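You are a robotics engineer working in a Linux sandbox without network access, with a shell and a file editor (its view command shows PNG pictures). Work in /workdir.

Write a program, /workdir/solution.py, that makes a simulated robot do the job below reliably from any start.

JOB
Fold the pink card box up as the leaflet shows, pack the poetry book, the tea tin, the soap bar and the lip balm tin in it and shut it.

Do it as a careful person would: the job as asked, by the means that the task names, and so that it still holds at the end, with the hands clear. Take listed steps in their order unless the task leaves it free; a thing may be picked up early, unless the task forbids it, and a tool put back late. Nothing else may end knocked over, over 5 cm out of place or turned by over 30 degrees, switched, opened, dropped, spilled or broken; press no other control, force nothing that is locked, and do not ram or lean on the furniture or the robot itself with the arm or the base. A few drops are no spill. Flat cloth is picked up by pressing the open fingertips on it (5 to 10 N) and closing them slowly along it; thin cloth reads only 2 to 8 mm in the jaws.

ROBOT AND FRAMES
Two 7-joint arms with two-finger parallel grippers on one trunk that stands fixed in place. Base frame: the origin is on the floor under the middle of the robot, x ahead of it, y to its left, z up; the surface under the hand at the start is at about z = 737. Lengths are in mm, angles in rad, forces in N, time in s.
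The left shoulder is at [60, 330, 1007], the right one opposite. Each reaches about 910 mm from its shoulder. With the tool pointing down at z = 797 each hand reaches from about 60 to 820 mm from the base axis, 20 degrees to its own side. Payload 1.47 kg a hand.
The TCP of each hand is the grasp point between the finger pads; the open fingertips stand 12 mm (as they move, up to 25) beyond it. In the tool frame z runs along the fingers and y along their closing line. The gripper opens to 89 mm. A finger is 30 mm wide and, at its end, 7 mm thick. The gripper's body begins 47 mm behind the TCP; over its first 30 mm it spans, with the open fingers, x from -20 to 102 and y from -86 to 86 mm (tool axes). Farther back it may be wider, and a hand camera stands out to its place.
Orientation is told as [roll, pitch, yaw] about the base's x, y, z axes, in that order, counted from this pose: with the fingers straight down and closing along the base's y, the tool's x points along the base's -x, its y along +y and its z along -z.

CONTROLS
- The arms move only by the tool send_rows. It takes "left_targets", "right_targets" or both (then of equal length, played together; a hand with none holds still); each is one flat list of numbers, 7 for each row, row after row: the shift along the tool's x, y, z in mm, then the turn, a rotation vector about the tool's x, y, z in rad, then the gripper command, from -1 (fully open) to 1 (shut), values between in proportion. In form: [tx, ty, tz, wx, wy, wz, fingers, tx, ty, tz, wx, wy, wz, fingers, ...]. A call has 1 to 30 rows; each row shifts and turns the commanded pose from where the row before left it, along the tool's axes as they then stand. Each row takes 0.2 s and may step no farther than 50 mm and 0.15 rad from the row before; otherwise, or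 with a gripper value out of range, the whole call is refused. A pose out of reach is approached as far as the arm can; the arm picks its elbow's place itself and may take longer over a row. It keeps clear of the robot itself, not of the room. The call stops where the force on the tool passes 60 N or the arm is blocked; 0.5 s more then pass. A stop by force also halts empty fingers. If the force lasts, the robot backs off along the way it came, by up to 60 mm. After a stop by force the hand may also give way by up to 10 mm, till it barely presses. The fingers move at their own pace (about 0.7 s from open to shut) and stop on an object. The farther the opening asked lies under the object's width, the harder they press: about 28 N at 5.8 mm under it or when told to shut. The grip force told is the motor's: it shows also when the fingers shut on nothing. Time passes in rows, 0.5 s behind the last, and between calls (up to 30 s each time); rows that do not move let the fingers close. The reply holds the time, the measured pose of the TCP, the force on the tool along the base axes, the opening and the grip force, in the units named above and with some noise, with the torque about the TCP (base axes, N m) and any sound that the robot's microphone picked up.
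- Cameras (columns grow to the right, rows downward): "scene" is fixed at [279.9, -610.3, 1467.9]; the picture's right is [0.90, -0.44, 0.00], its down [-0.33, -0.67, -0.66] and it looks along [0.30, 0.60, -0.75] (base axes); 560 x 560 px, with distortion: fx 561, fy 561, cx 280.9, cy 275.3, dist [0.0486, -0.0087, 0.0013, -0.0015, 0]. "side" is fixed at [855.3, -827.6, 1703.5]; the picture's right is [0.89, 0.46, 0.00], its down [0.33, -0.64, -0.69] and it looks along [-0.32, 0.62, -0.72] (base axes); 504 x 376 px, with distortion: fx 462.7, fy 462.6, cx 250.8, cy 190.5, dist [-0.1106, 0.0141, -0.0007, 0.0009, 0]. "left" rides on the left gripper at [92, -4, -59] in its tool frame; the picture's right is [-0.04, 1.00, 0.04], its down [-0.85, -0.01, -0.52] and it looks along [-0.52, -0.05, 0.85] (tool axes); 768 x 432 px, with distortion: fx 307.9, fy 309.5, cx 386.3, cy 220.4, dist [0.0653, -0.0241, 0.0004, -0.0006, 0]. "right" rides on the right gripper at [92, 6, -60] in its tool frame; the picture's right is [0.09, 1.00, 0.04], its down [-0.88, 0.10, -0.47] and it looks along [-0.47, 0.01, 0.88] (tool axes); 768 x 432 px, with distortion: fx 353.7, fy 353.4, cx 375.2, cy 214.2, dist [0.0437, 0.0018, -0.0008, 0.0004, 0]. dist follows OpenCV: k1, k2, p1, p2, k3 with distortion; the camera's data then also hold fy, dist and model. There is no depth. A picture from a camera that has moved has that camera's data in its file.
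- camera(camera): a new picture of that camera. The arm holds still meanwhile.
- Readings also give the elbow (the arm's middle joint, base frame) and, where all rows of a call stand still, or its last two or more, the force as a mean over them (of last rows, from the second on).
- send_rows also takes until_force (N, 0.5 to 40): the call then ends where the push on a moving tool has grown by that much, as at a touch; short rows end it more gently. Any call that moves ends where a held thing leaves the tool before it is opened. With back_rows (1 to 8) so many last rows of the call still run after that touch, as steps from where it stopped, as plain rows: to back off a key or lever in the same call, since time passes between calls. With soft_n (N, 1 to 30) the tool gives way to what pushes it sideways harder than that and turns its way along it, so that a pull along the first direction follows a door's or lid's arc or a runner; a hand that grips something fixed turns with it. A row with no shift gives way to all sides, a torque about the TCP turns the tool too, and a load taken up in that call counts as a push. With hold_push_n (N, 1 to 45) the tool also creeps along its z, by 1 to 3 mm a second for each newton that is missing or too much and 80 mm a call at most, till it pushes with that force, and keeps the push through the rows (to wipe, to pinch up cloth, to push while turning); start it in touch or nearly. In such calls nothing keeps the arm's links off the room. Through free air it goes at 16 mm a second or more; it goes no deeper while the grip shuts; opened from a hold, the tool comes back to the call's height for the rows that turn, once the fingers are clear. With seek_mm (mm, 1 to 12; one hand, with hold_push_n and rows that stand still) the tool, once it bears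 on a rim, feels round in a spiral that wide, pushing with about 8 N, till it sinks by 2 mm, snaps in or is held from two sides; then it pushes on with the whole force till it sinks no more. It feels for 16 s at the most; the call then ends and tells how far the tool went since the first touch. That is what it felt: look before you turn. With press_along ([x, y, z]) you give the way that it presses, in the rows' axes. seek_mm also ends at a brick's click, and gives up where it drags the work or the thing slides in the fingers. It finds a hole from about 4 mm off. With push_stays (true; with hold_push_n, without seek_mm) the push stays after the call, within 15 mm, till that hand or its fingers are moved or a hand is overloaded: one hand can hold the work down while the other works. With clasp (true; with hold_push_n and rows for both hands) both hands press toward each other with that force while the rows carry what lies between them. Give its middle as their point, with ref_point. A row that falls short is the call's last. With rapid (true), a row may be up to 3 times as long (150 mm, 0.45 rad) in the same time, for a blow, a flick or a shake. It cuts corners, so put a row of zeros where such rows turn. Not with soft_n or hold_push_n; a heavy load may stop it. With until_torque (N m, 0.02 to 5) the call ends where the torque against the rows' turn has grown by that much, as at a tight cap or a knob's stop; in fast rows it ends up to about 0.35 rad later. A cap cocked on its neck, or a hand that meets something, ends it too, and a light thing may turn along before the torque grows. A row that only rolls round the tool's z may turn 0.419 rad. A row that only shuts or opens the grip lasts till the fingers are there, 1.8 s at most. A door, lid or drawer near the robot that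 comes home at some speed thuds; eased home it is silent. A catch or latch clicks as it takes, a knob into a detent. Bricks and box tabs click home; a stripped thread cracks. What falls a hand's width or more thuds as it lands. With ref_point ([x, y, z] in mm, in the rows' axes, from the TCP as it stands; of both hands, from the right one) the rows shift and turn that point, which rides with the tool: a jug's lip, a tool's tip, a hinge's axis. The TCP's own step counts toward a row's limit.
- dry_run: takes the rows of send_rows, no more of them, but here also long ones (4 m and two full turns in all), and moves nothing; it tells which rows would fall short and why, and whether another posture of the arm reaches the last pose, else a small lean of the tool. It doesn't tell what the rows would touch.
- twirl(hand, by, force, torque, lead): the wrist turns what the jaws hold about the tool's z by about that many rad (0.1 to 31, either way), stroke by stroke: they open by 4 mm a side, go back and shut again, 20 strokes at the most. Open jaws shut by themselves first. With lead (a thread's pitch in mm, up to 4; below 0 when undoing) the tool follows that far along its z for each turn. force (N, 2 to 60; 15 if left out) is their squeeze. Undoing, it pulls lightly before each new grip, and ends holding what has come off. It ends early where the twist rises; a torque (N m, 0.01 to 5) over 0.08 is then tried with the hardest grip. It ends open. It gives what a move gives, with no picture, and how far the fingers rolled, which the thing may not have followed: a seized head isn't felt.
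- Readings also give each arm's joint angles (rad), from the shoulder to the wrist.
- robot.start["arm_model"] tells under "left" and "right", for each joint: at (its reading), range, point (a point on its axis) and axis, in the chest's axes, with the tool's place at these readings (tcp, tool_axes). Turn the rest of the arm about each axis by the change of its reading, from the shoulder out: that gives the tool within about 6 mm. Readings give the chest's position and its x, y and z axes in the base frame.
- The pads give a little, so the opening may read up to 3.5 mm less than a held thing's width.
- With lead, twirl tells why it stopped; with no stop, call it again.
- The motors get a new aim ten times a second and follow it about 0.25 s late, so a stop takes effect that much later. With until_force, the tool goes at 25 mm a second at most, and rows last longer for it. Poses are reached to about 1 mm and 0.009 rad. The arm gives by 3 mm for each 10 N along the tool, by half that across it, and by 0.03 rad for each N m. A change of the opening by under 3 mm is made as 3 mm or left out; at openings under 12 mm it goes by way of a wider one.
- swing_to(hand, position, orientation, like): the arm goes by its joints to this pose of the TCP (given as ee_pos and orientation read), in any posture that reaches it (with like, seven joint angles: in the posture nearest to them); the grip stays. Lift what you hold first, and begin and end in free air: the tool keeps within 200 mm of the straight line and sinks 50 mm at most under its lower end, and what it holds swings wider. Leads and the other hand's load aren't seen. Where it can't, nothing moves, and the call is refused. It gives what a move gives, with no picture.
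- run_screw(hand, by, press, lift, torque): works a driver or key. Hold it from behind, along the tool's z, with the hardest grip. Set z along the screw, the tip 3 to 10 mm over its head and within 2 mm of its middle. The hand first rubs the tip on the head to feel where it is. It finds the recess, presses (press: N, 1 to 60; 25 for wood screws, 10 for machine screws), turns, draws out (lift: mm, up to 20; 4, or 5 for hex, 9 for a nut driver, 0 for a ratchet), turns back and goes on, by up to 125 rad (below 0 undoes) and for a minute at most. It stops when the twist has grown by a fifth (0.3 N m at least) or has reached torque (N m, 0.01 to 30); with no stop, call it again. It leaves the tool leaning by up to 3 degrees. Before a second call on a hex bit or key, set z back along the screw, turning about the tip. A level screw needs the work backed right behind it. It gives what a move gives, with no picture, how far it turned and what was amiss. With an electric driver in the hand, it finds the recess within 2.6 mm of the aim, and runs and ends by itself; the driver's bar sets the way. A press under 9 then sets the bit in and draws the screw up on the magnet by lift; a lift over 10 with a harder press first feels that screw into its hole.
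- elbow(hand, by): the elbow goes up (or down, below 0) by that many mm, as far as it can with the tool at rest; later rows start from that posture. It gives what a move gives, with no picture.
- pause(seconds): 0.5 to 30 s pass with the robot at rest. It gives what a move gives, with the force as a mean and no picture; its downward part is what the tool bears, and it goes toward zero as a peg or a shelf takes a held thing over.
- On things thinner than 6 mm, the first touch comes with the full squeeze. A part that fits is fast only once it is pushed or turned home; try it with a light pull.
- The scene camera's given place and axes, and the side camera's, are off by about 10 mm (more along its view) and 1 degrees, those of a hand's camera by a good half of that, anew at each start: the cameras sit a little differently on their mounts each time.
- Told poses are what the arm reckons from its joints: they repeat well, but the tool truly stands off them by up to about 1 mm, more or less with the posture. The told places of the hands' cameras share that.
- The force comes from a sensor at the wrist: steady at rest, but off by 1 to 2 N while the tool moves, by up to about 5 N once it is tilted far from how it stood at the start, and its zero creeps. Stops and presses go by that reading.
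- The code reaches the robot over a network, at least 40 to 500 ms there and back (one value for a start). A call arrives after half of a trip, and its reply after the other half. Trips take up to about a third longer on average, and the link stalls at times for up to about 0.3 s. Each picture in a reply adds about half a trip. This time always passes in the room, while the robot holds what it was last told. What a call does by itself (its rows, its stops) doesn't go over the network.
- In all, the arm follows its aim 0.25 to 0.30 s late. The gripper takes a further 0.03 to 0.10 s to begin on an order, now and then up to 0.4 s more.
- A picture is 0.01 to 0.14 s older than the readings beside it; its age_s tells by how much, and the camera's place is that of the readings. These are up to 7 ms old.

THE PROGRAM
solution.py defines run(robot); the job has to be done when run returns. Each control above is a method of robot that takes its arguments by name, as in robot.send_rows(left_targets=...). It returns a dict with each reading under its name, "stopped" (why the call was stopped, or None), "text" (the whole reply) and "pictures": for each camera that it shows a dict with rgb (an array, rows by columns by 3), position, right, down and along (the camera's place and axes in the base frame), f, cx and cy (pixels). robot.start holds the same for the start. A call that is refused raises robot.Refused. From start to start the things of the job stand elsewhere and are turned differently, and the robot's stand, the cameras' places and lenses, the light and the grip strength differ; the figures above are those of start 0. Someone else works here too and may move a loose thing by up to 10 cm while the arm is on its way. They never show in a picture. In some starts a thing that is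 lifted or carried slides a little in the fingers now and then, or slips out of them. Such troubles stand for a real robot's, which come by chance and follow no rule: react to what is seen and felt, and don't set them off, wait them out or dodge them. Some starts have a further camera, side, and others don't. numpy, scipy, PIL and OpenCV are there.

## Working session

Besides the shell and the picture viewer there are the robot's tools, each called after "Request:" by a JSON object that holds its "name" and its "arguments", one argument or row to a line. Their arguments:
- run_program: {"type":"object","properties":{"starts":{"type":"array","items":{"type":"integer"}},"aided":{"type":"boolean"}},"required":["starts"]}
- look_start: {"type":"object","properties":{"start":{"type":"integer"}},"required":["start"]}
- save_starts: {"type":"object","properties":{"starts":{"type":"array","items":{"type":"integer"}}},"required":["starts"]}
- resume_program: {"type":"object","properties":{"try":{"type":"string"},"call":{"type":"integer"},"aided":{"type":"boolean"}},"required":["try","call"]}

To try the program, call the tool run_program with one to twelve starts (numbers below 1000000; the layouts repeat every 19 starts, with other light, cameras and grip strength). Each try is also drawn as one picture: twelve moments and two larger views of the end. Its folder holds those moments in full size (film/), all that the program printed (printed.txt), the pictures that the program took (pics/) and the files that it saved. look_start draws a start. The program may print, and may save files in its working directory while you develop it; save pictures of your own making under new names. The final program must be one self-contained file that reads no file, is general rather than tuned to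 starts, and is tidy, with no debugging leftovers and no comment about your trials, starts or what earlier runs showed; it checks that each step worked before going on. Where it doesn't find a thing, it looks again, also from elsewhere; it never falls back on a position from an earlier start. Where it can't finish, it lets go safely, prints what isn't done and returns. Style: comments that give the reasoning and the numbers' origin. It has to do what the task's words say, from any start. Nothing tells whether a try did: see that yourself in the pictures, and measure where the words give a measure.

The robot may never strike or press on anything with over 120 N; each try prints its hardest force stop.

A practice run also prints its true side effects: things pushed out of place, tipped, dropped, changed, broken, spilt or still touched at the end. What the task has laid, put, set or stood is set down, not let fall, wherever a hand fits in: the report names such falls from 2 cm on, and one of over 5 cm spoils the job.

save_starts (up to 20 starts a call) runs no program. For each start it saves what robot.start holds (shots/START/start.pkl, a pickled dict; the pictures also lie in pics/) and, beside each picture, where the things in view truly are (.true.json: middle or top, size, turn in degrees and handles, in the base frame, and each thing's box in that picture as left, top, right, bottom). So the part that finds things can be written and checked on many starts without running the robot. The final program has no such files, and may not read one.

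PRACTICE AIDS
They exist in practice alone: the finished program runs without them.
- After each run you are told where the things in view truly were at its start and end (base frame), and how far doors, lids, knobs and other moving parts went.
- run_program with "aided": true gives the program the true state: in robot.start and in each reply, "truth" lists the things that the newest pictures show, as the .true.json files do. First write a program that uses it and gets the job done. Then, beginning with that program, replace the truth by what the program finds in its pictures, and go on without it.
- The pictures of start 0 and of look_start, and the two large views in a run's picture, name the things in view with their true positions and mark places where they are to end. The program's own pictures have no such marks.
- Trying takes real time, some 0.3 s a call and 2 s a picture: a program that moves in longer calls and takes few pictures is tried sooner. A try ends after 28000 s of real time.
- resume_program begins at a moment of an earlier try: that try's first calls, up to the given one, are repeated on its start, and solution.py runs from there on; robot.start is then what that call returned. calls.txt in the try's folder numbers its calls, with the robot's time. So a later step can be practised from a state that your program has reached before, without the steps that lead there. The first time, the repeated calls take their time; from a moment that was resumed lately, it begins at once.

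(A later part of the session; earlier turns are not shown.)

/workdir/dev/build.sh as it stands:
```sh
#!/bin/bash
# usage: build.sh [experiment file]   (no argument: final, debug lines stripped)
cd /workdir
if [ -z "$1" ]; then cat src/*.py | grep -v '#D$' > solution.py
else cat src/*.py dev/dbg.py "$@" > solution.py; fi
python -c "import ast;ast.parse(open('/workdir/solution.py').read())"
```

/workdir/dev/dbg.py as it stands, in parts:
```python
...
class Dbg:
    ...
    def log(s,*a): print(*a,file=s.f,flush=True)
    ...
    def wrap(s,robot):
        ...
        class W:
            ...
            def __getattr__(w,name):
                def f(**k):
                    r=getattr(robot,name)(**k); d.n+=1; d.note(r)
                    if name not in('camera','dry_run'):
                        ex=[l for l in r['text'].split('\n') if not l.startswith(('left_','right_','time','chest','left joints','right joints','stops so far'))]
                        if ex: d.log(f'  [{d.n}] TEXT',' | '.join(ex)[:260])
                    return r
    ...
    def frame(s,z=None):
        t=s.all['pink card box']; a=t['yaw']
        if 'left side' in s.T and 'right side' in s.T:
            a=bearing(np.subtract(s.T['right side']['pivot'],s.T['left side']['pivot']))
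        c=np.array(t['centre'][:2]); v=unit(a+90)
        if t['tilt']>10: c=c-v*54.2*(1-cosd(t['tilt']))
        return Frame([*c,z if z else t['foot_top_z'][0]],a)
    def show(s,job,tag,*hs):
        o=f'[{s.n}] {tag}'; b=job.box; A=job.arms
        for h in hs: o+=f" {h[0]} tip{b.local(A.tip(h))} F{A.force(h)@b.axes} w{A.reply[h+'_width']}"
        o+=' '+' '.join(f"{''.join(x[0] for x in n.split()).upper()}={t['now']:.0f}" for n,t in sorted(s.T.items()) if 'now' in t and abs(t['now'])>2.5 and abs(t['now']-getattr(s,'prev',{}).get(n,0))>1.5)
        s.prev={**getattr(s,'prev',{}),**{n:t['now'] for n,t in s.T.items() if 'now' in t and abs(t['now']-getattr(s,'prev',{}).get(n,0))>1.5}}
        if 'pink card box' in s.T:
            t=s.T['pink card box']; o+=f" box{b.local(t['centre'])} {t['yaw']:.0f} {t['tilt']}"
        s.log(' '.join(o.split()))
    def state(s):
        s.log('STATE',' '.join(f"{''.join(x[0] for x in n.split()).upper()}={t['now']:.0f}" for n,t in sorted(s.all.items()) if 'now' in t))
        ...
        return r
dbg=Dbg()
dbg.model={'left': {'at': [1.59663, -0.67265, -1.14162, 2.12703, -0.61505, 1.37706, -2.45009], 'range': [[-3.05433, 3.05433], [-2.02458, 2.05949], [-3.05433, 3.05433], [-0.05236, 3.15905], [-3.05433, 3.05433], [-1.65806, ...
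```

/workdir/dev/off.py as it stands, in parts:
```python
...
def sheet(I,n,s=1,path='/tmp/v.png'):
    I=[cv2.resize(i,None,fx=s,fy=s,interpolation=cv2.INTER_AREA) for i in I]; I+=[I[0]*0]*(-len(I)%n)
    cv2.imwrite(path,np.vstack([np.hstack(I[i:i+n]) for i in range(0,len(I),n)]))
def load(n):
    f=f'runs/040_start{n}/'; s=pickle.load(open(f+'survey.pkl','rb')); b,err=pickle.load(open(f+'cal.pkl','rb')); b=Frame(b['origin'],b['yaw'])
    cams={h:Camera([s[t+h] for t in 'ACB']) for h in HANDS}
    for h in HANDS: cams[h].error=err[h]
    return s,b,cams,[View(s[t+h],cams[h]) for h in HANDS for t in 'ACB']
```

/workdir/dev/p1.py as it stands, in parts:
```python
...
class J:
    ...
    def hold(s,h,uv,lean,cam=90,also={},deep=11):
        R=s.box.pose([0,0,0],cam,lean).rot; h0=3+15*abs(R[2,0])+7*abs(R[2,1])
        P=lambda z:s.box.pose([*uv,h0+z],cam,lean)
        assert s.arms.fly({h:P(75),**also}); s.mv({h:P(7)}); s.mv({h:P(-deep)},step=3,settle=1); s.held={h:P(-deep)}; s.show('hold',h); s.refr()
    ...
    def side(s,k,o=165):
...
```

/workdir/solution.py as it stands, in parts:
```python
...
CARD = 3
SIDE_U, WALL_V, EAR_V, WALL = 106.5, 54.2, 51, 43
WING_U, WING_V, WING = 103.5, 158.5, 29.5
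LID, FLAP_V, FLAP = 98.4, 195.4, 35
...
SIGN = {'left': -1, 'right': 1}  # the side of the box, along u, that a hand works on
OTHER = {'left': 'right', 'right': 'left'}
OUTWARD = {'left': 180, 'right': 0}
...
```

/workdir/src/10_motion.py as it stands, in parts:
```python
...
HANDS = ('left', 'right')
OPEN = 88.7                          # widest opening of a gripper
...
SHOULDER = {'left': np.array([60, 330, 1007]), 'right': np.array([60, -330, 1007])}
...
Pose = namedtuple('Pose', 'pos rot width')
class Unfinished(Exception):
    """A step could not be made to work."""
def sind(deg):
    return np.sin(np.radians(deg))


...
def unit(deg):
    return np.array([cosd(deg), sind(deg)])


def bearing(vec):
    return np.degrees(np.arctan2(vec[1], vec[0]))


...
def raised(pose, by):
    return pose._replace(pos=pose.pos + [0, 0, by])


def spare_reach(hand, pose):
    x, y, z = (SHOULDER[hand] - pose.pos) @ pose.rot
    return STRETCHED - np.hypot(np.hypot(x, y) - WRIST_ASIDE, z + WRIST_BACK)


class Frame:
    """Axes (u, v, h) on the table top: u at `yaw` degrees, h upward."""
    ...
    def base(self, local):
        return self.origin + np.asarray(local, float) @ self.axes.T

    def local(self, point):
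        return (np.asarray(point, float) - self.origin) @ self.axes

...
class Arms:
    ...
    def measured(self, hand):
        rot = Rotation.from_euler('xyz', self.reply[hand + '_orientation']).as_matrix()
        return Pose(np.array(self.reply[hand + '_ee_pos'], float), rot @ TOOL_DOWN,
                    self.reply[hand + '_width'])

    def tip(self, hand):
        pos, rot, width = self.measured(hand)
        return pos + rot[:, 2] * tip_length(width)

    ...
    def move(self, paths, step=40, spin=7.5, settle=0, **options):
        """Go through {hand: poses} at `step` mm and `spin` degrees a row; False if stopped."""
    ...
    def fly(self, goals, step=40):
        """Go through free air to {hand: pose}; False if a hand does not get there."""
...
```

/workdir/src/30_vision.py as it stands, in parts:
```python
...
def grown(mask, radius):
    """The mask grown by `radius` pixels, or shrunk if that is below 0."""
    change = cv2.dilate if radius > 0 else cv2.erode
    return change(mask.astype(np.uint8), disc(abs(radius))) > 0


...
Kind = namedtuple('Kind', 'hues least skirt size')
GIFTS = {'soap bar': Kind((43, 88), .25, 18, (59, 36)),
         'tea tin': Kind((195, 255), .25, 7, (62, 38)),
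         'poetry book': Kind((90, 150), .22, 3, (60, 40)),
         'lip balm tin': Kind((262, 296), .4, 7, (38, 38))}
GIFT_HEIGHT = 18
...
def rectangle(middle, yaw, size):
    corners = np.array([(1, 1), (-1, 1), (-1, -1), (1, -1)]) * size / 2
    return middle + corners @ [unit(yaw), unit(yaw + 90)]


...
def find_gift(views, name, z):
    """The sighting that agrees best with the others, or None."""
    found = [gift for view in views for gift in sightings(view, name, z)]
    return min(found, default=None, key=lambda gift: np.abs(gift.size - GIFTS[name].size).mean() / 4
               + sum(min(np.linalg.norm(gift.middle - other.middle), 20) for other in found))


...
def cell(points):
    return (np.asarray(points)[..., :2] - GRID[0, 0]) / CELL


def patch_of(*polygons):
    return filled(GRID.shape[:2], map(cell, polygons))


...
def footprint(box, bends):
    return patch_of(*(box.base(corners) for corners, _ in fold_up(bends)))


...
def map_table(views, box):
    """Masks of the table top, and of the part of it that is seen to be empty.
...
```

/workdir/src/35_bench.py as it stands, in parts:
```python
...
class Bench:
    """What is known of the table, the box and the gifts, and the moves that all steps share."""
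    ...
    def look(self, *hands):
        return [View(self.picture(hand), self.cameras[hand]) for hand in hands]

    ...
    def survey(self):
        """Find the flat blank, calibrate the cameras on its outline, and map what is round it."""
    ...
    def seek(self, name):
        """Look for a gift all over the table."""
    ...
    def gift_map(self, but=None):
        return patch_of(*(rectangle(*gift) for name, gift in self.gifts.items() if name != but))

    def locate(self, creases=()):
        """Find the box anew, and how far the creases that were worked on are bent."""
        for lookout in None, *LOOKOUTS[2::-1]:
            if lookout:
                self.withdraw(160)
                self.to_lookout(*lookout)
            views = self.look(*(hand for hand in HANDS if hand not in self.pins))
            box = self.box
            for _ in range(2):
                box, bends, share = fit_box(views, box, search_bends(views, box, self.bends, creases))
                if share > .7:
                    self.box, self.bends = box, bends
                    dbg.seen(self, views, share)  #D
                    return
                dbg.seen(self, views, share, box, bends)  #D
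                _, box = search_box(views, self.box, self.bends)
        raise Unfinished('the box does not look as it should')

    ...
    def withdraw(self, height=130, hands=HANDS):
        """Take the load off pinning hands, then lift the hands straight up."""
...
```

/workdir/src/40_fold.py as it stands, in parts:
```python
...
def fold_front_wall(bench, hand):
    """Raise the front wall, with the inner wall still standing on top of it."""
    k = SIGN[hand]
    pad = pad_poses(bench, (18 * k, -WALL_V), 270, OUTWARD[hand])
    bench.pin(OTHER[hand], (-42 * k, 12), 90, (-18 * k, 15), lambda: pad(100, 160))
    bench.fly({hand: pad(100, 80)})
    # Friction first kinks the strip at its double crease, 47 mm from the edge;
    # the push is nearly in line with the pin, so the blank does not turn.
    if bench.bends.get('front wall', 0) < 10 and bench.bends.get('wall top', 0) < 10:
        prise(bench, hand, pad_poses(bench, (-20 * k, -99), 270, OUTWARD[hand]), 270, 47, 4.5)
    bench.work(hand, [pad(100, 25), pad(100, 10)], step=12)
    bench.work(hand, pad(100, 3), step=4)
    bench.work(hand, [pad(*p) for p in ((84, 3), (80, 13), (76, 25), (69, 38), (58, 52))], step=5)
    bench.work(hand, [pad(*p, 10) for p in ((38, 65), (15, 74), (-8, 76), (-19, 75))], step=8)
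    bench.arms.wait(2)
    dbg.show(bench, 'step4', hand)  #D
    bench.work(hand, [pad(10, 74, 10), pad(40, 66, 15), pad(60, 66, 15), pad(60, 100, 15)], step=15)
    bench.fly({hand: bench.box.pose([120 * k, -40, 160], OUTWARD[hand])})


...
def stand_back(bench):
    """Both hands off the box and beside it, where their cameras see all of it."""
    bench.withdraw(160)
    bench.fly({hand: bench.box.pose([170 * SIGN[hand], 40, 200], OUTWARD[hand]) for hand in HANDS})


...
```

```bash
cd /workdir && cat > src/50_carry.py <<'E'

# ----------------------------------------------------------------------------
# Carrying the gifts
# ----------------------------------------------------------------------------

GRIP_H = 4     # the fingertips over a gift's underside
CARRY_H = 60   # a gift's underside on its way: 14 mm over the box's walls
FINGER = 16    # a finger's thickness as far up as the walls reach

Grip = namedtuple('Grip', 'hand heading lean')  # heading: of the camera, in the base frame


def span(gift, heading):
    """The gift's size between the jaws."""
    return gift.size[int(abs(wrap(heading - gift.yaw, 180)) < 45)]


def grip_pose(bench, gift, grip):
    """A leaning hand, which reaches farther, leans away from its camera and not across the jaws."""
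    return bench.table.pose([*gift.middle, GRIP_H + 12 * sind(grip.lean)], grip.heading,
                            -grip.lean * unit(grip.heading), span(gift, grip.heading))


def view_pose(pose):
    """From here the camera looks nearly straight down on what the hand would take at `pose`."""
    return Pose(pose.pos - pose.rot @ [35, 0, 120], pose.rot, OPEN)


def in_box(bench, gift):
    u, v, _ = bench.box.local([*gift.middle, 0])
    return 'inner wall' in bench.bends and abs(u) < SIDE_U and abs(v) < WALL_V


def fits_for_packing(name, gift, grip):
    """There is room for fingers before and behind the row of gifts, and round the first one."""
    lengthwise = span(gift, grip.heading) == gift.size[0]
    return not grip.lean and (name == 'lip balm tin' or lengthwise != (name == 'soap bar'))


def choose_grip(bench, name, packing):
    gift = bench.gifts[name]
    occupied = bench.gift_map(but=name) | bench.clutter
    if bench.bends and not in_box(bench, gift):
        occupied = occupied | footprint(bench.box, bench.bends)

    def cost(grip):
        pose = grip_pose(bench, gift, grip)
        spare = min(spare_reach(grip.hand, p) for p in (pose, raised(pose, CARRY_H), view_pose(pose)))
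        aside = (pose.width / 2 + 12) * unit(grip.heading + 90)
        fingers = patch_of(*(rectangle(gift.middle + k * aside, grip.heading, (32, 20)) for k in (1, -1)))
        camera = patch_of(rectangle(gift.middle + 90 * unit(grip.heading), grip.heading, (60, 60)))
        homeward = abs(wrap(grip.heading - bearing(SHOULDER[grip.hand] - pose.pos)))
        return (10000 * (spare < 10) + 1000 * (homeward < 60)  # beyond joint 7's range
                + 5000 * occupied[fingers].mean() + 400 * bench.clutter[camera].mean()
                + 500 * (packing and not fits_for_packing(name, gift, grip))
                + 10 * grip.lean - spare - homeward / 4)

    return min((Grip(hand, gift.yaw + a, lean) for hand in HANDS for lean in (0, 20, 35)
                for a in range(0, 360, 15 if name == 'lip balm tin' else 90)), key=cost)


def make_way(bench, hand):
    """Both hands up and over the open lid, and the other one out to its side."""
    other = OTHER[hand]
    bench.withdraw(160)
    bench.fly({other: ROOM.pose([SIGN[other] * 400, 330, LOOKOUT_Z - 50], OUTWARD[other])})


def lower(bench, hand, pose):
    """Go down till something is touched; returns how far short of `pose` that was."""
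    bench.arms.move({hand: pose}, step=4, until_force=5)
    return (bench.arms.measured(hand).pos - pose.pos)[2]


def holds(bench, hand, width):
    return abs(bench.arms.measured(hand).width - width) < 8


def pick_up(bench, name, packing):
    """Look closely and take a gift. Returns the grip, or None if it has to be tried anew."""
    grip = choose_grip(bench, name, packing)
    hand, known = grip.hand, bench.gifts[name]
    dbg.log('pick', name, grip, known)  #D
    make_way(bench, hand)
    lookout = view_pose(grip_pose(bench, known, grip))
    bench.fly({hand: raised(lookout, 40)})
    bench.fly({hand: lookout})
    views = bench.look(hand)
    seen = find_gift(views, name, bench.table.origin[2])
    dbg.gift(bench, views, name, seen)  #D
    bench.gifts[name] = gift = seen or bench.seek(name)
    twist = 0 if name == 'lip balm tin' else wrap(gift.yaw - known.yaw, 180)
    if not seen or np.linalg.norm(gift.middle - known.middle) > 12 or abs(twist) > 12:
        return None
    grip = grip._replace(heading=grip.heading + twist)
    pose = grip_pose(bench, gift, grip)
    opened = pose._replace(width=pose.width + 16)
    bench.fly({hand: raised(opened, 50 if in_box(bench, gift) else 30)})
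    if lower(bench, hand, opened) < 4:
        bench.arms.move({hand: pose._replace(width=0)}, settle=4)
        dbg.show(bench, f'gripped {pose.width:.1f}', hand)  #D
        if holds(bench, hand, pose.width):
            bench.arms.move({hand: raised(pose._replace(width=0), CARRY_H)}, step=12)
            if holds(bench, hand, pose.width):
                return grip
    bench.arms.move({hand: bench.arms.aim[hand]._replace(width=opened.width)}, settle=3)
    return None


def set_down(bench, name, grip, gift, floor, via=()):
    """Carry what the hand holds to where `gift` says, on the height `floor`. False if it is lost."""
    hand, arms = grip.hand, bench.arms
    width = arms.measured(hand).width
    pose = grip_pose(bench, gift, grip)._replace(width=0)
    above = raised(pose, floor + CARRY_H)
    for goal in [arms.aim[hand]._replace(pos=np.array([*p[:2], above.pos[2]])) for p in via] + [above]:
        arms.fly({hand: goal}, step=25)
        if not holds(bench, hand, width):
            dbg.show(bench, 'LOST', hand)  #D
            return False
    dbg.gift(bench, bench.look(hand), name, 'held', floor + CARRY_H)  #D
    short = lower(bench, hand, raised(pose, floor - 5)) - 5
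    dbg.show(bench, f'lowered {short:.1f}', hand)  #D
    kept = holds(bench, hand, width)
    arms.move({hand: arms.aim[hand]._replace(width=width + 8)}, settle=3)
    arms.move({hand: raised(arms.aim[hand], 50)}, step=10)
    bench.gifts[name] = gift
    return kept


def park(bench, name, grip, keep_clear):
    """Set the gift in hand down on the nearest free spot that is in easy reach."""
    def room(mask):
        return CELL * ndimage.distance_transform_edt(~mask)

    gift = bench.gifts[name]
    # Half a gift's length is 33 mm, and a finger beside it needs 25 mm more.
    slack = np.min([room(bench.clutter | bench.gift_map(but=name)) - 62, room(~bench.top) - 45,
                    room(keep_clear) - 42, 650 - np.linalg.norm(GRID - SHOULDER[grip.hand][:2], axis=-1)], axis=0)
    cost = np.linalg.norm(GRID - gift.middle, axis=-1) - 30 * np.minimum(slack, 0)
    spot = GRID.reshape(-1, 2)[np.argmin(cost)].astype(float)
    dbg.log('park', name, spot, slack.flat[np.argmin(cost)])  #D
    set_down(bench, name, grip, gift._replace(middle=spot), 0)


def clear_away(bench, zone):
    """Park the gifts that lie in a zone."""
    for _ in range(12):
        inside = [name for name, gift in bench.gifts.items() if zone[patch_of(rectangle(*gift))].any()]
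        if not inside:
            return
        grip = pick_up(bench, inside[0], packing=False)
        if grip:
            park(bench, inside[0], grip, zone)
    raise Unfinished('a gift is still in the way')


def slot(bench, name, end):
    """A gift's place in the row, which begins with the soap at the box's `end` (-1 or 1).

    The row leaves a finger's room at that end, and room for the lid's wing at the other.
    """
    widths = np.array([gift.size[1] for gift in bench.gifts.values()])
    first, last = SIDE_U - FINGER - 5, -(SIDE_U - 11)
    gap = (first - last - widths.sum()) / 3
    index = list(bench.gifts).index(name)
    u = end * (first - widths[:index].sum() - index * gap - widths[index] / 2)
    size = bench.gifts[name].size
    v = max(-WALL_V + 3 * CARD + FINGER + 3 + size[0] / 2, 2) if index else 2
    return Gift(bench.box.base([u, v, 0])[:2], bench.box.yaw + 90, size)


def pack(bench, name):
    for _ in range(8):
        grip = pick_up(bench, name, packing=True)
        if not grip:
            continue
        box, hand = bench.box, grip.hand
        if not fits_for_packing(name, bench.gifts[name], grip):
            park(bench, name, grip, grown(footprint(box, bench.bends), 30 / CELL))
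            continue
        first = name == 'soap bar'
        end = SIGN[hand] if first else np.sign(box.local([*bench.gifts['soap bar'].middle, 0])[0])
        grip = grip._replace(heading=box.yaw + (270 if first else OUTWARD[hand]))
        u, v, _ = box.local(bench.arms.tip(hand))
        via = box.base([(np.sign(u) * max(abs(u), 200), w, 0) for w in (v, -20)]) if v > 0 else ()
        place = slot(bench, name, end)
        if set_down(bench, name, grip, place, CARD, via):
            bench.fly({hand: view_pose(grip_pose(bench, place, grip))})
            views = bench.look(hand)
            seen = find_gift(views, name, box.origin[2] + CARD)
            dbg.gift(bench, views, name, seen)  #D
            if seen and in_box(bench, seen):
                bench.gifts[name] = seen
                return
    raise Unfinished(f'the {name} does not get into the box')

E
cat > src/60_place.py <<'E'

# ----------------------------------------------------------------------------
# Laying the blank where both hands can work on it
# ----------------------------------------------------------------------------

def both_halves(half):
    return np.array([(u, v, 0) for u, v in half] + [(-u, v, 0) for u, v in half[::-1]], float)


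# The blank, and the room round it that the fingers need while they fold it.
BLANK = both_halves([(102, -149), (150, -90), (150, 80), (137, 175), (86, 231)])
FOLDING_ROOM = both_halves([(50, -182), (140, -125), (185, -95), (185, 90), (170, 180), (80, 262)])


def choose_place(bench):
    """The place with the most reach to spare that has the floor on the table and room round it.

    Returns it with the hand that leads: the one that works at the lid's far end.
    """
    gifts = bench.gift_map()

    def cost(choice):
        box, lead = choice
        k = SIGN[lead]
        spare = min(spare_reach(lead, box.pose([10 * k, 221, 70], 90, (0, 8))),  # at the flap
                    spare_reach(OTHER[lead], box.pose([-50 * k, WING_V, 130], 90, (-12 * k, 9))))
        room = patch_of(box.base(FOLDING_ROOM))
        borne = patch_of(box.base(both_halves([(SIDE_U + 8, -WALL_V - 15), (SIDE_U + 8, FLAP_V)])))
        return (np.count_nonzero(borne & ~bench.top) + np.count_nonzero(room & bench.clutter)
                + 30 * np.mean(~bench.top[room]) + 8 * gifts[room].any()
                - min(spare, 40) + abs(box.origin[0] - 400) / 20 + abs(box.origin[1]) / 20)

    # Off the middle, the box turns to face the robot, which keeps both wrists within their range.
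    return min(((Frame(bench.table.base([x, y, 0]), -90 + y / 12), lead) for lead in HANDS
                for x in range(370, 481, 10) for y in range(-160, 161, 10)), key=cost)


def centred(bench, middle, yaw):
    return Frame(bench.table.base([*(middle - MIDDLE_V * unit(yaw + 90)), 0]), yaw)


def plan_slide(bench, goal):
    """Find where the blank has room to turn on its way to `goal`.

    Returns the way as rows of (x, y, yaw) for the blank's middle, and the area swept.
    """
    start, end = (box.base([0, MIDDLE_V, 0])[:2] for box in (bench.box, goal))
    yaws = bench.box.yaw, bench.box.yaw + wrap(goal.yaw - bench.box.yaw)
    gifts = [patch_of(rectangle(*gift)) for gift in bench.gifts.values()]
    plans = []
    for shift in np.mgrid[-20:141:20, -120:121:20].reshape(2, -1).T:
        spot = end + shift
        corners = [*start, yaws[0]], [*spot, yaws[0]], [*spot, yaws[1]], [*end, yaws[1]]
        way = np.vstack([np.linspace(a, b, n) for a, b, n in zip(corners, corners[1:], (5, 13, 5))])
        swept = grown(patch_of(*(centred(bench, p[:2], p[2]).base(BLANK) for p in way)), 9 / CELL)
        cost = (5 * np.count_nonzero(swept & bench.clutter) + 200 * sum(swept[g].any() for g in gifts)
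                + np.linalg.norm(shift) + np.linalg.norm(spot - start))
        plans.append((cost, way, swept))
    return min(plans, key=lambda plan: plan[0])[1:]


def slide(bench, way):
    """Take the blank along under both hands: their pads grip it far better than the table does."""
    def poses(hand, h):
        k = SIGN[hand]
        return [Frame(bench.table.base([x, y, 0]), yaw - (way[0, 2] + way[-1, 2]) / 2 - 90)
                .pose([85 * k, 0, h], 90 - 45 * k) for x, y, yaw in way]

    pressing = CARD - 4  # the arms give by that much at about 8 N
    bench.withdraw(60)
    bench.fly({hand: poses(hand, 60)[0] for hand in HANDS})
    bench.fly({hand: poses(hand, 10)[0] for hand in HANDS})
    bench.arms.move({hand: poses(hand, pressing)[0] for hand in HANDS}, step=3, settle=1)
    dbg.show(bench, 'slide', *HANDS)  #D
    bench.arms.move({hand: poses(hand, pressing) for hand in HANDS}, step=10, spin=4)
    dbg.show(bench, 'slid', *HANDS)  #D
    bench.arms.move({hand: raised(bench.arms.aim[hand], 10) for hand in HANDS}, step=4)
    bench.box = centred(bench, way[-1, :2], way[-1, 2])
    bench.withdraw(180)
    bench.locate()


def lay_out(bench):
    """Bring the blank to its place, parking gifts that are in its way. Returns the leading hand."""
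    goal, lead = choose_place(bench)
    dbg.log('goal', goal.origin, goal.yaw, lead)  #D
    for _ in range(6):
        way, swept = plan_slide(bench, goal)
        dbg.log('way', way[[0, 5, 17, -1]].tolist(), np.count_nonzero(swept & bench.clutter))  #D
        clear_away(bench, swept | patch_of(goal.base(FOLDING_ROOM)))
        if np.linalg.norm(goal.local(bench.box.origin)) < 6 and abs(wrap(goal.yaw - bench.box.yaw)) < 3:
            return lead
        # The hands can go round each other by a quarter turn; then they take a new hold.
        slide(bench, way[np.abs(way[:, 2] - way[0, 2]) <= 95])
    raise Unfinished('the blank does not slide to where it can be folded')

E
cat > src/70_run.py <<'E'

# ----------------------------------------------------------------------------
# The job
# ----------------------------------------------------------------------------

def crease(bench, fold, hand, bends):
    """Do a step of the leaflet till the cameras show its creases at about these angles."""
    for _ in range(3):
        try:
            fold(bench, hand)
            trouble = None
        except Unfinished as error:
            trouble = error
            dbg.log('TROUBLE', error)  #D
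            let_go(bench)
            stand_back(bench)
        bench.bends = {**bench.bends, **bends}
        bench.locate(bends)
        wrong = [name for name, angle in bends.items() if abs(bench.bends[name] - angle) > 17]
        if not wrong:
            return
        dbg.log('WRONG', wrong)  #D
    raise trouble or Unfinished(f'the {wrong[0]} does not stay folded')


def let_go(bench):
    """Open a hand that grips card, and lift both clear."""
    for hand in HANDS:
        if hand not in bench.pins and bench.arms.aim[hand].width == 0 < bench.arms.measured(hand).width - 1:
            bench.arms.move({hand: bench.arms.aim[hand]._replace(width=30)}, settle=3)
    bench.withdraw(160)


def steps(bench, lead):
    """The leaflet's steps, with the angles at which the creases come to rest."""
    other = OTHER[lead]
    for hand in lead, other:
        yield f'fold the {hand} side up', crease, fold_side, hand, {hand + ' side': 88, hand + ' front ear': -22, hand + ' back ear': -22}
    for hand in other, lead:
        yield f'fold the {hand} ears in', crease, fold_ears, hand, {hand + ' front ear': 87, hand + ' back ear': 87}
    yield 'fold the front wall up', crease, fold_front_wall, lead, {'front wall': 46, 'wall top': 16, 'inner wall': 6}
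    yield 'roll the inner wall in', crease, roll_inner_wall, lead, {'front wall': 89, 'wall top': 91, 'inner wall': 88}
    yield 'fold the back wall up', crease, fold_back_wall, lead, {'tray': 46}
    for hand in other, lead:
        yield f'fold the {hand} wing', crease, fold_wing, hand, {hand + ' wing': 92}
    yield 'fold the flap', crease, fold_flap, lead, {'flap': 51}
    yield 'set the box on its floor', crease, tip_tray_down, lead, {'tray': 0, 'back wall': 44}
    for name in GIFTS:
        yield f'pack the {name}', pack, name
    yield 'shut the lid', crease, shut_lid, lead, {'back wall': 88, 'lid': 92, 'flap': 88}


def run(robot):
    robot = dbg.wrap(robot)  #D
    bench = Bench(robot)
    try:
        bench.survey()
        for what, step, *arguments in steps(bench, lay_out(bench)):
            dbg.mark(bench, what)  #D
            step(bench, *arguments)
    except Unfinished as error:
        print('Not done:', error)
    dbg.state()  #D
E
python - <<'E'
s=open('/workdir/dev/dbg.py').read()
s=s.replace("dbg=Dbg()",'''    def keep(s,bench,views,**k):
        s.k=getattr(s,'k',0)+1
        pickle.dump(dict(pics=[v.picture for v in views],cams=[vars(v.camera) for v in views],box=vars(bench.box),bends=bench.bends,truth=dict(s.all),now=list(s.T),**k),open(f'v{s.k:02d}.pkl','wb')); return f'v{s.k:02d}'
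    def seen(s,bench,views,share,box=None,bends=None):
        tag='seen' if box is None else 'POOR'; box=box or bench.box; bends=bench.bends if bends is None else bends
        o=f'[{s.n}] {tag} {s.keep(bench,views)} {share:.2f}'
        if 'pink card box' in s.all:
            t=s.frame(box.origin[2]); o+=f' err{t.local(box.origin)[:2]} {wrap(box.yaw-t.yaw):.1f}'
            for n,a in bends.items():
                k={'flap':'lid flap','left wing':'left lid wing','right wing':'right lid wing'}.get(n,n); tilt=s.all['pink card box']['tilt']
                true=tilt if n=='tray' else s.all.get(k,{'now':999})['now']-(tilt if n=='back wall' else 0)
                if abs(a-true)>5: o+=f' {n}={a:.0f}/{true:.0f}'
        else:
            o+=f' {box.origin[:2]} {box.yaw:.1f} '+' '.join(f"{''.join(x[0] for x in n.split()).upper()}={a:.0f}" for n,a in bends.items() if abs(a-getattr(s,'pb',{}).get(n,0))>4); s.pb=bends
        s.log(' '.join(o.split()))
    def gift(s,bench,views,name,g,h=0):
        if isinstance(g,str): g=find_gift(views,name,bench.table.origin[2]+h)
        o=f'[{s.n}] gift {name} h{h} {s.keep(bench,views,name=name,h=h)} '
        if g: o+=f"{bench.box.local([*g.middle,0])[:2]} {wrap(g.yaw-bench.box.yaw-90,180):.0f} {g.size}"
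        if name in s.all: t=s.all[name]; o+=f" true{bench.box.local(t['centre'])} {wrap(t['yaw']-bench.box.yaw,180):.0f} {t['size'][1::-1]} {t['tilt']}"
        s.log(' '.join(o.split()))
    def mark(s,bench,what):
        s.log(f'== [{s.n}] {s.t:.0f}s {what}')
        pickle.dump(dict(cams={h:vars(c) for h,c in bench.cameras.items()},box=vars(bench.box),bends=bench.bends,gifts={n:tuple(g) for n,g in bench.gifts.items()},top=np.packbits(bench.top),clutter=np.packbits(bench.clutter),pins={h:(tuple(p),f) for h,(p,f) in bench.pins.items()},aim={h:tuple(p) for h,p in bench.arms.aim.items()},model=bench.arms.model,what=what),open(f'm{s.n}.pkl','wb'))
dbg=Dbg()''')
s=s.replace("if ex: d.log(","if ex and 'changed by as much' not in ex[0]: d.log(")
open('/workdir/dev/dbg.py','w').write(s)
E
cat > /tmp/t5.py <<'E'
exec(open('/workdir/dev/off.py').read())
I=[]
class R: start={}
for f in sorted(glob.glob('runs/040*/survey.pkl')):
    s,b,cams,V=load(f[14:18]); z=b.origin[2]
    B=Bench.__new__(Bench); B.box=b; B.bends={}; B.table=Frame([0,0,z],0); B.top,empty=map_table(V,b); B.gifts={n:find_gift(V,n,z) for n in GIFTS}
    air=(np.cumsum(B.top,axis=1)==0)&(GRID[...,0]>175); B.clutter=grown(grown(~(empty|air|grown(B.gift_map(),25/CELL)),-2),2)
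    t0=time.time(); goal,lead=choose_place(B); way,sw=plan_slide(B,goal); zone=sw|patch_of(goal.base(FOLDING_ROOM))
    im=np.zeros((*GRID.shape[:2],3),'u1'); im[B.top]=160; im[zone]+=np.uint8([0,50,0]); im[B.clutter]=(0,0,110); im[B.clutter&zone]=(0,0,255); im[B.gift_map()]=(255,0,0)
    pl=lambda P,c:cv2.polylines(im,[cell(P).astype('i4')],True,c); pl(b.base(BLANK),(255,0,255)); pl(goal.base(BLANK),(255,255,255)); o=''
    def set_down(B,n,grip,g,fl): pl([B.gifts[n].middle,g.middle],(0,255,255)); pl(rectangle(*g),(0,255,255)); B.gifts[n]=g
    for n,g in list(B.gifts.items()):
        hit=zone[patch_of(rectangle(*g))].any(); gr=choose_grip(B,n,not hit); pl([g.middle,g.middle+90*unit(gr.heading)],(0,0,0))
        if hit: park(B,n,gr,zone)
        o+=f" {n[0]}:{gr.hand[0]}{gr.lean or ''}{'P' if hit else '' if fits_for_packing(n,g,gr) else '!'}"
    print(f[14:18],goal.origin[:2],lead,np.count_nonzero(sw&B.clutter),o,round(time.time()-t0,1))
    I.append(np.ascontiguousarray(im.transpose(1,0,2)[::-1,::-1][40:310,60:440]))
sheet(I,4,1)
E
python /tmp/t5.py
```

```text
1007 [410. -40.] right 20  s:l t:r p:l l:r 0.8
1008 [380.   0.] left 0  s:lP t:r p:lP l:r 0.6
1009 [400.  70.] left 0  s:r t:l p:l l:r 0.4
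1010 [460.  70.] left 1  s:r t:lP p:r l:lP 0.5
1011 [400.  50.] left 0  s:r t:l p:r l:l 0.4
1012 [410.  60.] left 0  s:r t:l p:r l:l 0.4
1013 [400.  20.] left 0  s:l t:l p:r l:r 0.4
1014 [400.  20.] left 0  s:l t:lP p:r l:rP 0.5
1015 [420.  60.] left 0  s:r t:r20! p:lP l:lP 0.5
1019 [430.  80.] left 0  s:lP t:r p:lP l:r20! 0.5
1020 [420.  60.] left 0  s:r t:l p:lP l:r 0.5
1025 [370.  90.] left 14  s:r t:r p:lP l:l 0.5
```

View /tmp/v.png

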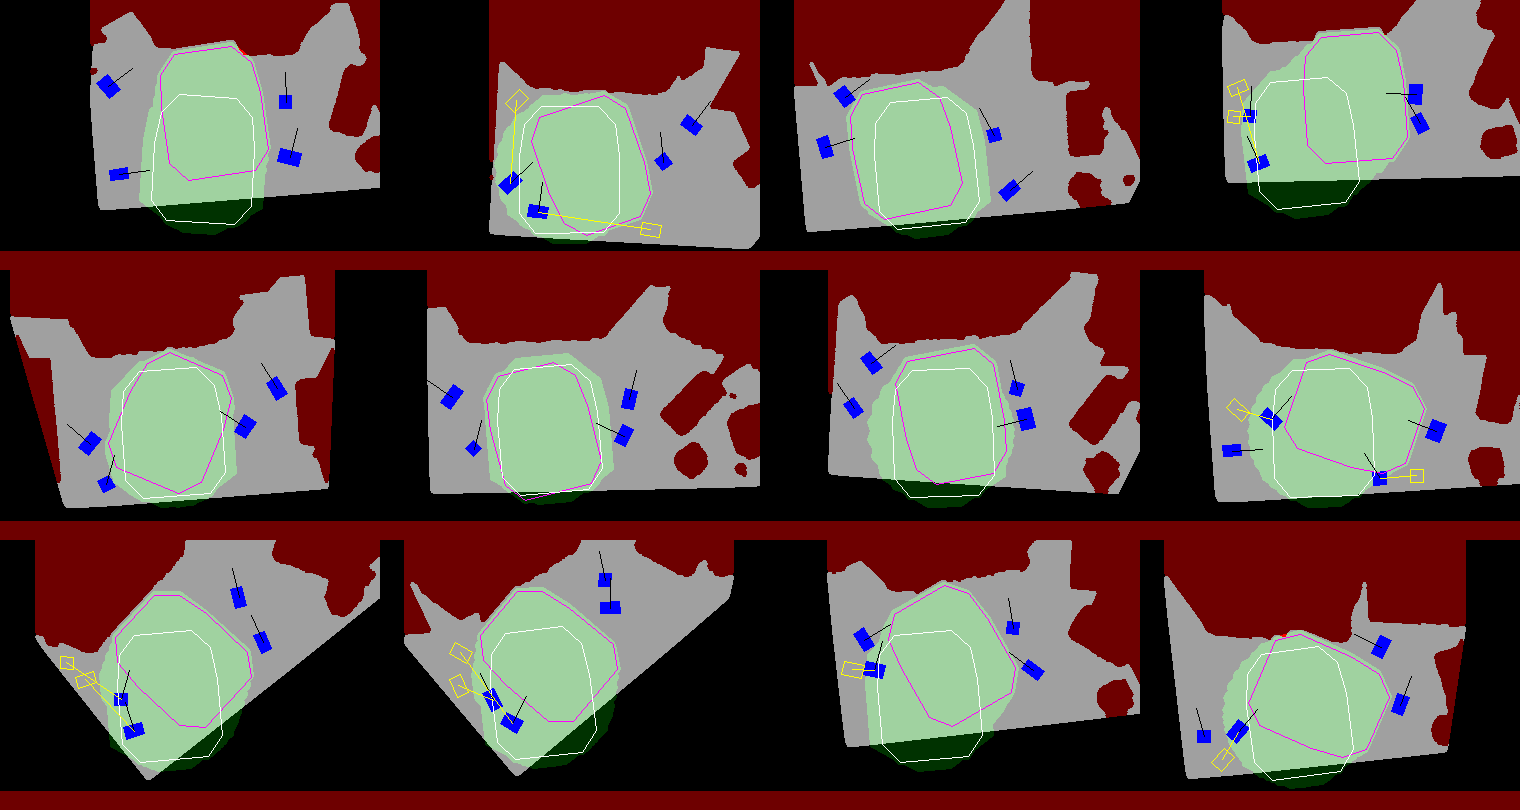

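```bash
cd /workdir && python - <<'E'
s=open('src/50_carry.py').read()
s=s.replace("650 - np.linalg.norm","685 - np.linalg.norm").replace("- 30 * np.minimum(slack, 0)","- 100 * np.minimum(slack, 0)")
open('src/50_carry.py','w').write(s)
s=open('src/60_place.py').read()
s=s.replace("    gifts = bench.gift_map()\n\n    def cost(choice)","    def cost(choice)").replace("8 * gifts[room].any()","6 * len(bench.gifts_in(room))")
s=s.replace("    gifts = [patch_of(rectangle(*gift)) for gift in bench.gifts.values()]\n","    clutter = grown(bench.clutter, 9 / CELL)\n").replace("5 * np.count_nonzero(swept & bench.clutter) + 200 * sum(swept[g].any() for g in gifts)","5 * np.count_nonzero(swept & clutter) + 200 * len(bench.gifts_in(swept))")
open('src/60_place.py','w').write(s)
s=open('src/50_carry.py').read()
s=s.replace("[name for name, gift in bench.gifts.items() if zone[patch_of(rectangle(*gift))].any()]","bench.gifts_in(zone)")
open('src/50_carry.py','w').write(s)
s=open('src/35_bench.py').read()
s=s.replace("    def locate(","    def gifts_in(self, zone):\n        return [name for name, gift in self.gifts.items() if zone[patch_of(rectangle(*gift))].any()]\n\n    def locate(")
open('src/35_bench.py','w').write(s)
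E
sed -i 's/^def run/def run/' src/70_run.py; echo > dev/none.py; dev/build.sh dev/none.py; cp /tmp/t5.py dev/t_plan.py; cp /tmp/t4.py dev/t_gifts.py
```

```text
(no output)
```

Request:
{"name": "run_program", "arguments": {
  "starts": [1021,1008,1010],
  "aided": true
}}

```text
start 1021: the program ran to its end; ended at 766 s after 372 calls; force stops 1, the hardest at 67 N; side effects: tea tin was let fall 4 cm into its place; picture: runs/041_start1021/film.png
truly, at the start (base frame, mm): pink card box middle [434.0, 17.0, 733.0], turned -95.0 degrees; poetry book middle [488.0, -271.0, 740.0], turned -93.0 degrees; pink card box inside top [435.0, 17.0, 735.0], turned -95.0 degrees; tea tin middle [659.0, 208.0, 740.0], turned 95.0 degrees; soap bar middle [429.0, 266.0, 740.0], turned -145.0 degrees; lip balm tin middle [322.0, -209.0, 740.0], turned -20.0 degrees; pink card box right side middle [422.0, -110.0, 733.0], turned to 0.0 degrees (shut 90.0, open 0.0); pink card box right back ear middle [497.0, -117.0, 733.0], turned to 0.0 degrees (shut 90.0, open 0.0); pink card box right front ear middle [345.0, -103.0, 733.0], turned to -0.0 degrees (shut 90.0, open 0.0); pink card box right lid wing middle [571.0, -113.0, 733.0], turned to 0.0 degrees (shut 90.0, open 0.0); pink card box back wall middle [509.0, 11.0, 733.0], turned to -0.0 degrees (shut 90.0, open 0.0); pink card box left front ear middle [368.0, 152.0, 733.0], turned to -0.0 degrees (shut 90.0, open 0.0); pink card box left side middle [445.0, 145.0, 733.0], turned to 0.0 degrees (shut 90.0, open 0.0); pink card box front wall middle [358.0, 24.0, 733.0], turned to -0.0 degrees (shut 90.0, open 0.0); pink card box wall top middle [334.0, 27.0, 733.0], turned to -0.0 degrees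 (shut 90.0, open 0.0); pink card box lid middle [579.0, 4.0, 733.0], turned to -0.0 degrees (shut 90.0, open 0.0)
truly, at the end (base frame, mm): pink card box middle [368.0, 17.0, 733.0], turned -85.0 degrees; poetry book middle [377.0, -12.0, 743.0], turned 95.0 degrees; pink card box inside top [370.0, 17.0, 735.0], turned -85.0 degrees; tea tin middle [370.0, 41.0, 743.0], turned -83.0 degrees; soap bar middle [367.0, 85.0, 743.0], turned 95.0 degrees; lip balm tin middle [377.0, -64.0, 743.0], turned -138.0 degrees; pink card box left lid wing middle [417.0, 121.0, 815.0], turned to 96.9 degrees (shut 90.0, open 0.0); pink card box right lid wing middle [433.0, -78.0, 815.0], turned to 97.0 degrees (shut 90.0, open 0.0); pink card box lid flap middle [417.0, 21.0, 870.0], turned to 59.3 degrees (shut 90.0, open 0.0); pink card box left back ear middle [413.0, 103.0, 754.0], turned to 87.5 degrees (shut 90.0, open 0.0); pink card box left side middle [359.0, 123.0, 755.0], turned to 90.2 degrees (shut 90.0, open 0.0); pink card box right back ear middle [426.0, -61.0, 754.0], turned to 87.3 degrees (shut 90.0, open 0.0); pink card box right side middle [376.0, -89.0, 755.0], turned to 90.2 degrees (shut 90.0, open 0.0); pink card box lid middle [441.0, 23.0, 815.0], turned to 47.3 degrees (shut 90.0, open 0.0); pink card box left front ear middle [311.0, 92.0, 755.0], turned to 89.5 degrees (shut 90.0, open 0.0); pink card box back wall middle [435.0, 22.0, 750.0], turned to 51.8 degrees (shut 90.0, open 0.0)
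truly, parts that move: pink card box right side turns from 90 (shut) to 0 (open) degrees: 0 at the start, 0 to 151.9 on the way, 90.2 at the end; pink card box right back ear turns from 90 (shut) to 0 (open) degrees: 0 at the start, -49.4 to 153 on the way, 87.3 at the end; pink card box right front ear turns from 90 (shut) to 0 (open) degrees: -0 at the start, -49.5 to 154.2 on the way, 89.5 at the end; pink card box right lid wing turns from 90 (shut) to 0 (open) degrees: 0 at the start, 0 to 165.1 on the way, 97 at the end; pink card box back wall turns from 90 (shut) to 0 (open) degrees: -0 at the start, -0 to 90.6 on the way, 51.8 at the end; pink card box left front ear turns from 90 (shut) to 0 (open) degrees: -0 at the start, -47.4 to 154 on the way, 89.5 at the end; pink card box left side turns from 90 (shut) to 0 (open) degrees: 0 at the start, 0 to 151.3 on the way, 90.2 at the end; pink card box front wall turns from 90 (shut) to 0 (open) degrees: -0 at the start, -0 to 90.7 on the way, 89.3 at the end
Not done: a hand does not reach its place

start 1008: the program ran to its end; ended at 206 s after 109 calls; force stops 0; side effects: none; picture: runs/041_start1008/film.png
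truly, at the start (base frame, mm): pink card box middle [471.0, -55.0, 742.0], turned 109.0 degrees; poetry book middle [381.0, 177.0, 748.0], turned -137.0 degrees; pink card box inside top [470.0, -55.0, 743.0], turned 109.0 degrees; tea tin middle [553.0, -366.0, 750.0], turned -37.0 degrees; soap bar middle [293.0, 94.0, 749.0], turned 171.0 degrees; lip balm tin middle [442.0, -281.0, 749.0], turned -56.0 degrees; pink card box right side middle [430.0, 67.0, 742.0], turned to 0.0 degrees (shut 90.0, open 0.0); pink card box right front ear middle [504.0, 92.0, 742.0], turned to -0.0 degrees (shut 90.0, open 0.0); pink card box right back ear middle [359.0, 42.0, 742.0], turned to 0.0 degrees (shut 90.0, open 0.0); pink card box left back ear middle [442.0, -200.0, 742.0], turned to 0.0 degrees (shut 90.0, open 0.0); pink card box left lid wing middle [369.0, -214.0, 742.0], turned to 0.0 degrees (shut 90.0, open 0.0); pink card box front wall middle [543.0, -30.0, 742.0], turned to -0.0 degrees (shut 90.0, open 0.0); pink card box left side middle [513.0, -176.0, 742.0], turned to 0.0 degrees (shut 90.0, open 0.0); pink card box wall top middle [567.0, -22.0, 742.0], turned to -0.0 degrees (shut 90.0, open 0.0); pink card box inner wall middle [590.0, -14.0, 742.0], turned to -0.0 degrees (shut 90.0, open 0.0); pink card box right lid wing middle [293.0, 8.0, 742.0], turned to 0.0 degrees (shut 90.0, open 0.0)
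truly, at the end (base frame, mm): pink card box middle [466.0, -73.0, 742.0], turned 111.0 degrees; poetry book middle [381.0, 177.0, 748.0], turned -137.0 degrees; pink card box inside top [465.0, -74.0, 743.0], turned 111.0 degrees; tea tin middle [553.0, -366.0, 750.0], turned -37.0 degrees; soap bar middle [265.0, 165.0, 749.0], turned 172.0 degrees; lip balm tin middle [459.0, -348.0, 749.0], turned -56.0 degrees; pink card box left side middle [511.0, -193.0, 742.0], turned to 0.0 degrees (shut 90.0, open 0.0); pink card box right back ear middle [351.0, 20.0, 742.0], turned to 0.0 degrees (shut 90.0, open 0.0); pink card box back wall middle [395.0, -100.0, 742.0], turned to -0.0 degrees (shut 90.0, open 0.0); pink card box right lid wing middle [286.0, -15.0, 742.0], turned to 0.1 degrees (shut 90.0, open 0.0); pink card box left back ear middle [441.0, -219.0, 742.0], turned to 0.0 degrees (shut 90.0, open 0.0); pink card box lid middle [329.0, -124.0, 742.0], turned to 0.0 degrees (shut 90.0, open 0.0); pink card box right side middle [421.0, 47.0, 742.0], turned to 0.0 degrees (shut 90.0, open 0.0); pink card box left front ear middle [584.0, -166.0, 742.0], turned to 0.0 degrees (shut 90.0, open 0.0); pink card box front wall middle [537.0, -47.0, 742.0], turned to 0.0 degrees (shut 90.0, open 0.0); pink card box wall top middle [560.0, -38.0, 742.0], turned to -0.0 degrees (shut 90.0, open 0.0)
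truly, parts that move: pink card box right side turns from 90 (shut) to 0 (open) degrees: 0 at the start, 0 to 0 on the way, 0 at the end; pink card box right front ear turns from 90 (shut) to 0 (open) degrees: -0 at the start, -0 to -0 on the way, 0 at the end; pink card box right back ear turns from 90 (shut) to 0 (open) degrees: 0 at the start, 0 to 0 on the way, 0 at the end; pink card box left back ear turns from 90 (shut) to 0 (open) degrees: 0 at the start, 0 to 0 on the way, 0 at the end; pink card box left lid wing turns from 90 (shut) to 0 (open) degrees: 0 at the start, 0 to 0.1 on the way, 0.1 at the end; pink card box front wall turns from 90 (shut) to 0 (open) degrees: -0 at the start, -0 to -0 on the way, 0 at the end; pink card box left side turns from 90 (shut) to 0 (open) degrees: 0 at the start, 0 to 0 on the way, 0 at the end; pink card box wall top turns from 90 (shut) to 0 (open) degrees: -0 at the start, -0 to -0 on the way, -0 at the end
Not done: the blank does not slide to where it can be folded

start 1010: the program ran to its end; ended at 137 s after 73 calls; force stops 0; side effects: none; picture: runs/041_start1010/film.png
truly, at the start (base frame, mm): pink card box middle [594.0, -76.0, 743.0], turned -86.0 degrees; poetry book middle [645.0, -257.0, 750.0], turned -92.0 degrees; pink card box inside top [596.0, -76.0, 745.0], turned -86.0 degrees; tea tin middle [439.0, 213.0, 751.0], turned 22.0 degrees; soap bar middle [557.0, -270.0, 751.0], turned -61.0 degrees; lip balm tin middle [581.0, 238.0, 751.0], turned 17.0 degrees; pink card box left front ear middle [507.0, 46.0, 743.0], turned to -0.0 degrees (shut 90.0, open 0.0); pink card box left side middle [585.0, 52.0, 743.0], turned to 0.0 degrees (shut 90.0, open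 0.0); pink card box inner wall middle [469.0, -85.0, 743.0], turned to -0.0 degrees (shut 90.0, open 0.0); pink card box wall top middle [494.0, -83.0, 743.0], turned to -0.0 degrees (shut 90.0, open 0.0); pink card box front wall middle [518.0, -81.0, 743.0], turned to -0.0 degrees (shut 90.0, open 0.0); pink card box left back ear middle [660.0, 57.0, 743.0], turned to 0.0 degrees (shut 90.0, open 0.0); pink card box right front ear middle [525.0, -209.0, 743.0], turned to -0.0 degrees (shut 90.0, open 0.0); pink card box right side middle [603.0, -204.0, 743.0], turned to 0.0 degrees (shut 90.0, open 0.0); pink card box back wall middle [670.0, -70.0, 743.0], turned to -0.0 degrees (shut 90.0, open 0.0); pink card box left lid wing middle [734.0, 52.0, 743.0], turned to 0.0 degrees (shut 90.0, open 0.0)
truly, at the end (base frame, mm): pink card box middle [472.0, -58.0, 743.0], turned -83.0 degrees; poetry book middle [645.0, -257.0, 750.0], turned -92.0 degrees; pink card box inside top [474.0, -57.0, 745.0], turned -83.0 degrees; tea tin middle [439.0, 213.0, 751.0], turned 22.0 degrees; soap bar middle [557.0, -270.0, 751.0], turned -61.0 degrees; lip balm tin middle [581.0, 238.0, 751.0], turned 17.0 degrees; pink card box left back ear middle [532.0, 78.0, 743.0], turned to 0.1 degrees (shut 90.0, open 0.0); pink card box right side middle [487.0, -185.0, 743.0], turned to 0.0 degrees (shut 90.0, open 0.0); pink card box right back ear middle [561.0, -176.0, 743.0], turned to 0.0 degrees (shut 90.0, open 0.0); pink card box left side middle [458.0, 70.0, 743.0], turned to 0.0 degrees (shut 90.0, open 0.0); pink card box back wall middle [547.0, -49.0, 743.0], turned to -0.0 degrees (shut 90.0, open 0.0); pink card box left lid wing middle [606.0, 76.0, 743.0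], turned to 0.0 degrees (shut 90.0, open 0.0); pink card box right front ear middle [409.0, -194.0, 743.0], turned to 0.0 degrees (shut 90.0, open 0.0); pink card box lid middle [617.0, -41.0, 743.0], turned to 0.0 degrees (shut 90.0, open 0.0); pink card box front wall middle [397.0, -66.0, 743.0], turned to 0.0 degrees (shut 90.0, open 0.0); pink card box right lid wing middle [633.0, -157.0, 743.0], turned to 0.0 degrees (shut 90.0, open 0.0)
truly, parts that move: pink card box left front ear turns from 90 (shut) to 0 (open) degrees: -0 at the start, -0 to -0 on the way, 0 at the end; pink card box left side turns from 90 (shut) to 0 (open) degrees: 0 at the start, 0 to 0 on the way, 0 at the end; pink card box inner wall turns from 90 (shut) to 0 (open) degrees: -0 at the start, -0 to -0 on the way, -0 at the end; pink card box wall top turns from 90 (shut) to 0 (open) degrees: -0 at the start, -0 to -0 on the way, -0 at the end; pink card box front wall turns from 90 (shut) to 0 (open) degrees: -0 at the start, -0 to -0 on the way, 0 at the end; pink card box left back ear turns from 90 (shut) to 0 (open) degrees: 0 at the start, 0 to 0.1 on the way, 0.1 at the end; pink card box right front ear turns from 90 (shut) to 0 (open) degrees: -0 at the start, -0 to -0 on the way, 0 at the end; pink card box right side turns from 90 (shut) to 0 (open) degrees: 0 at the start, 0 to 0 on the way, 0 at the end
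Not done: the blank does not slide to where it can be folded
```

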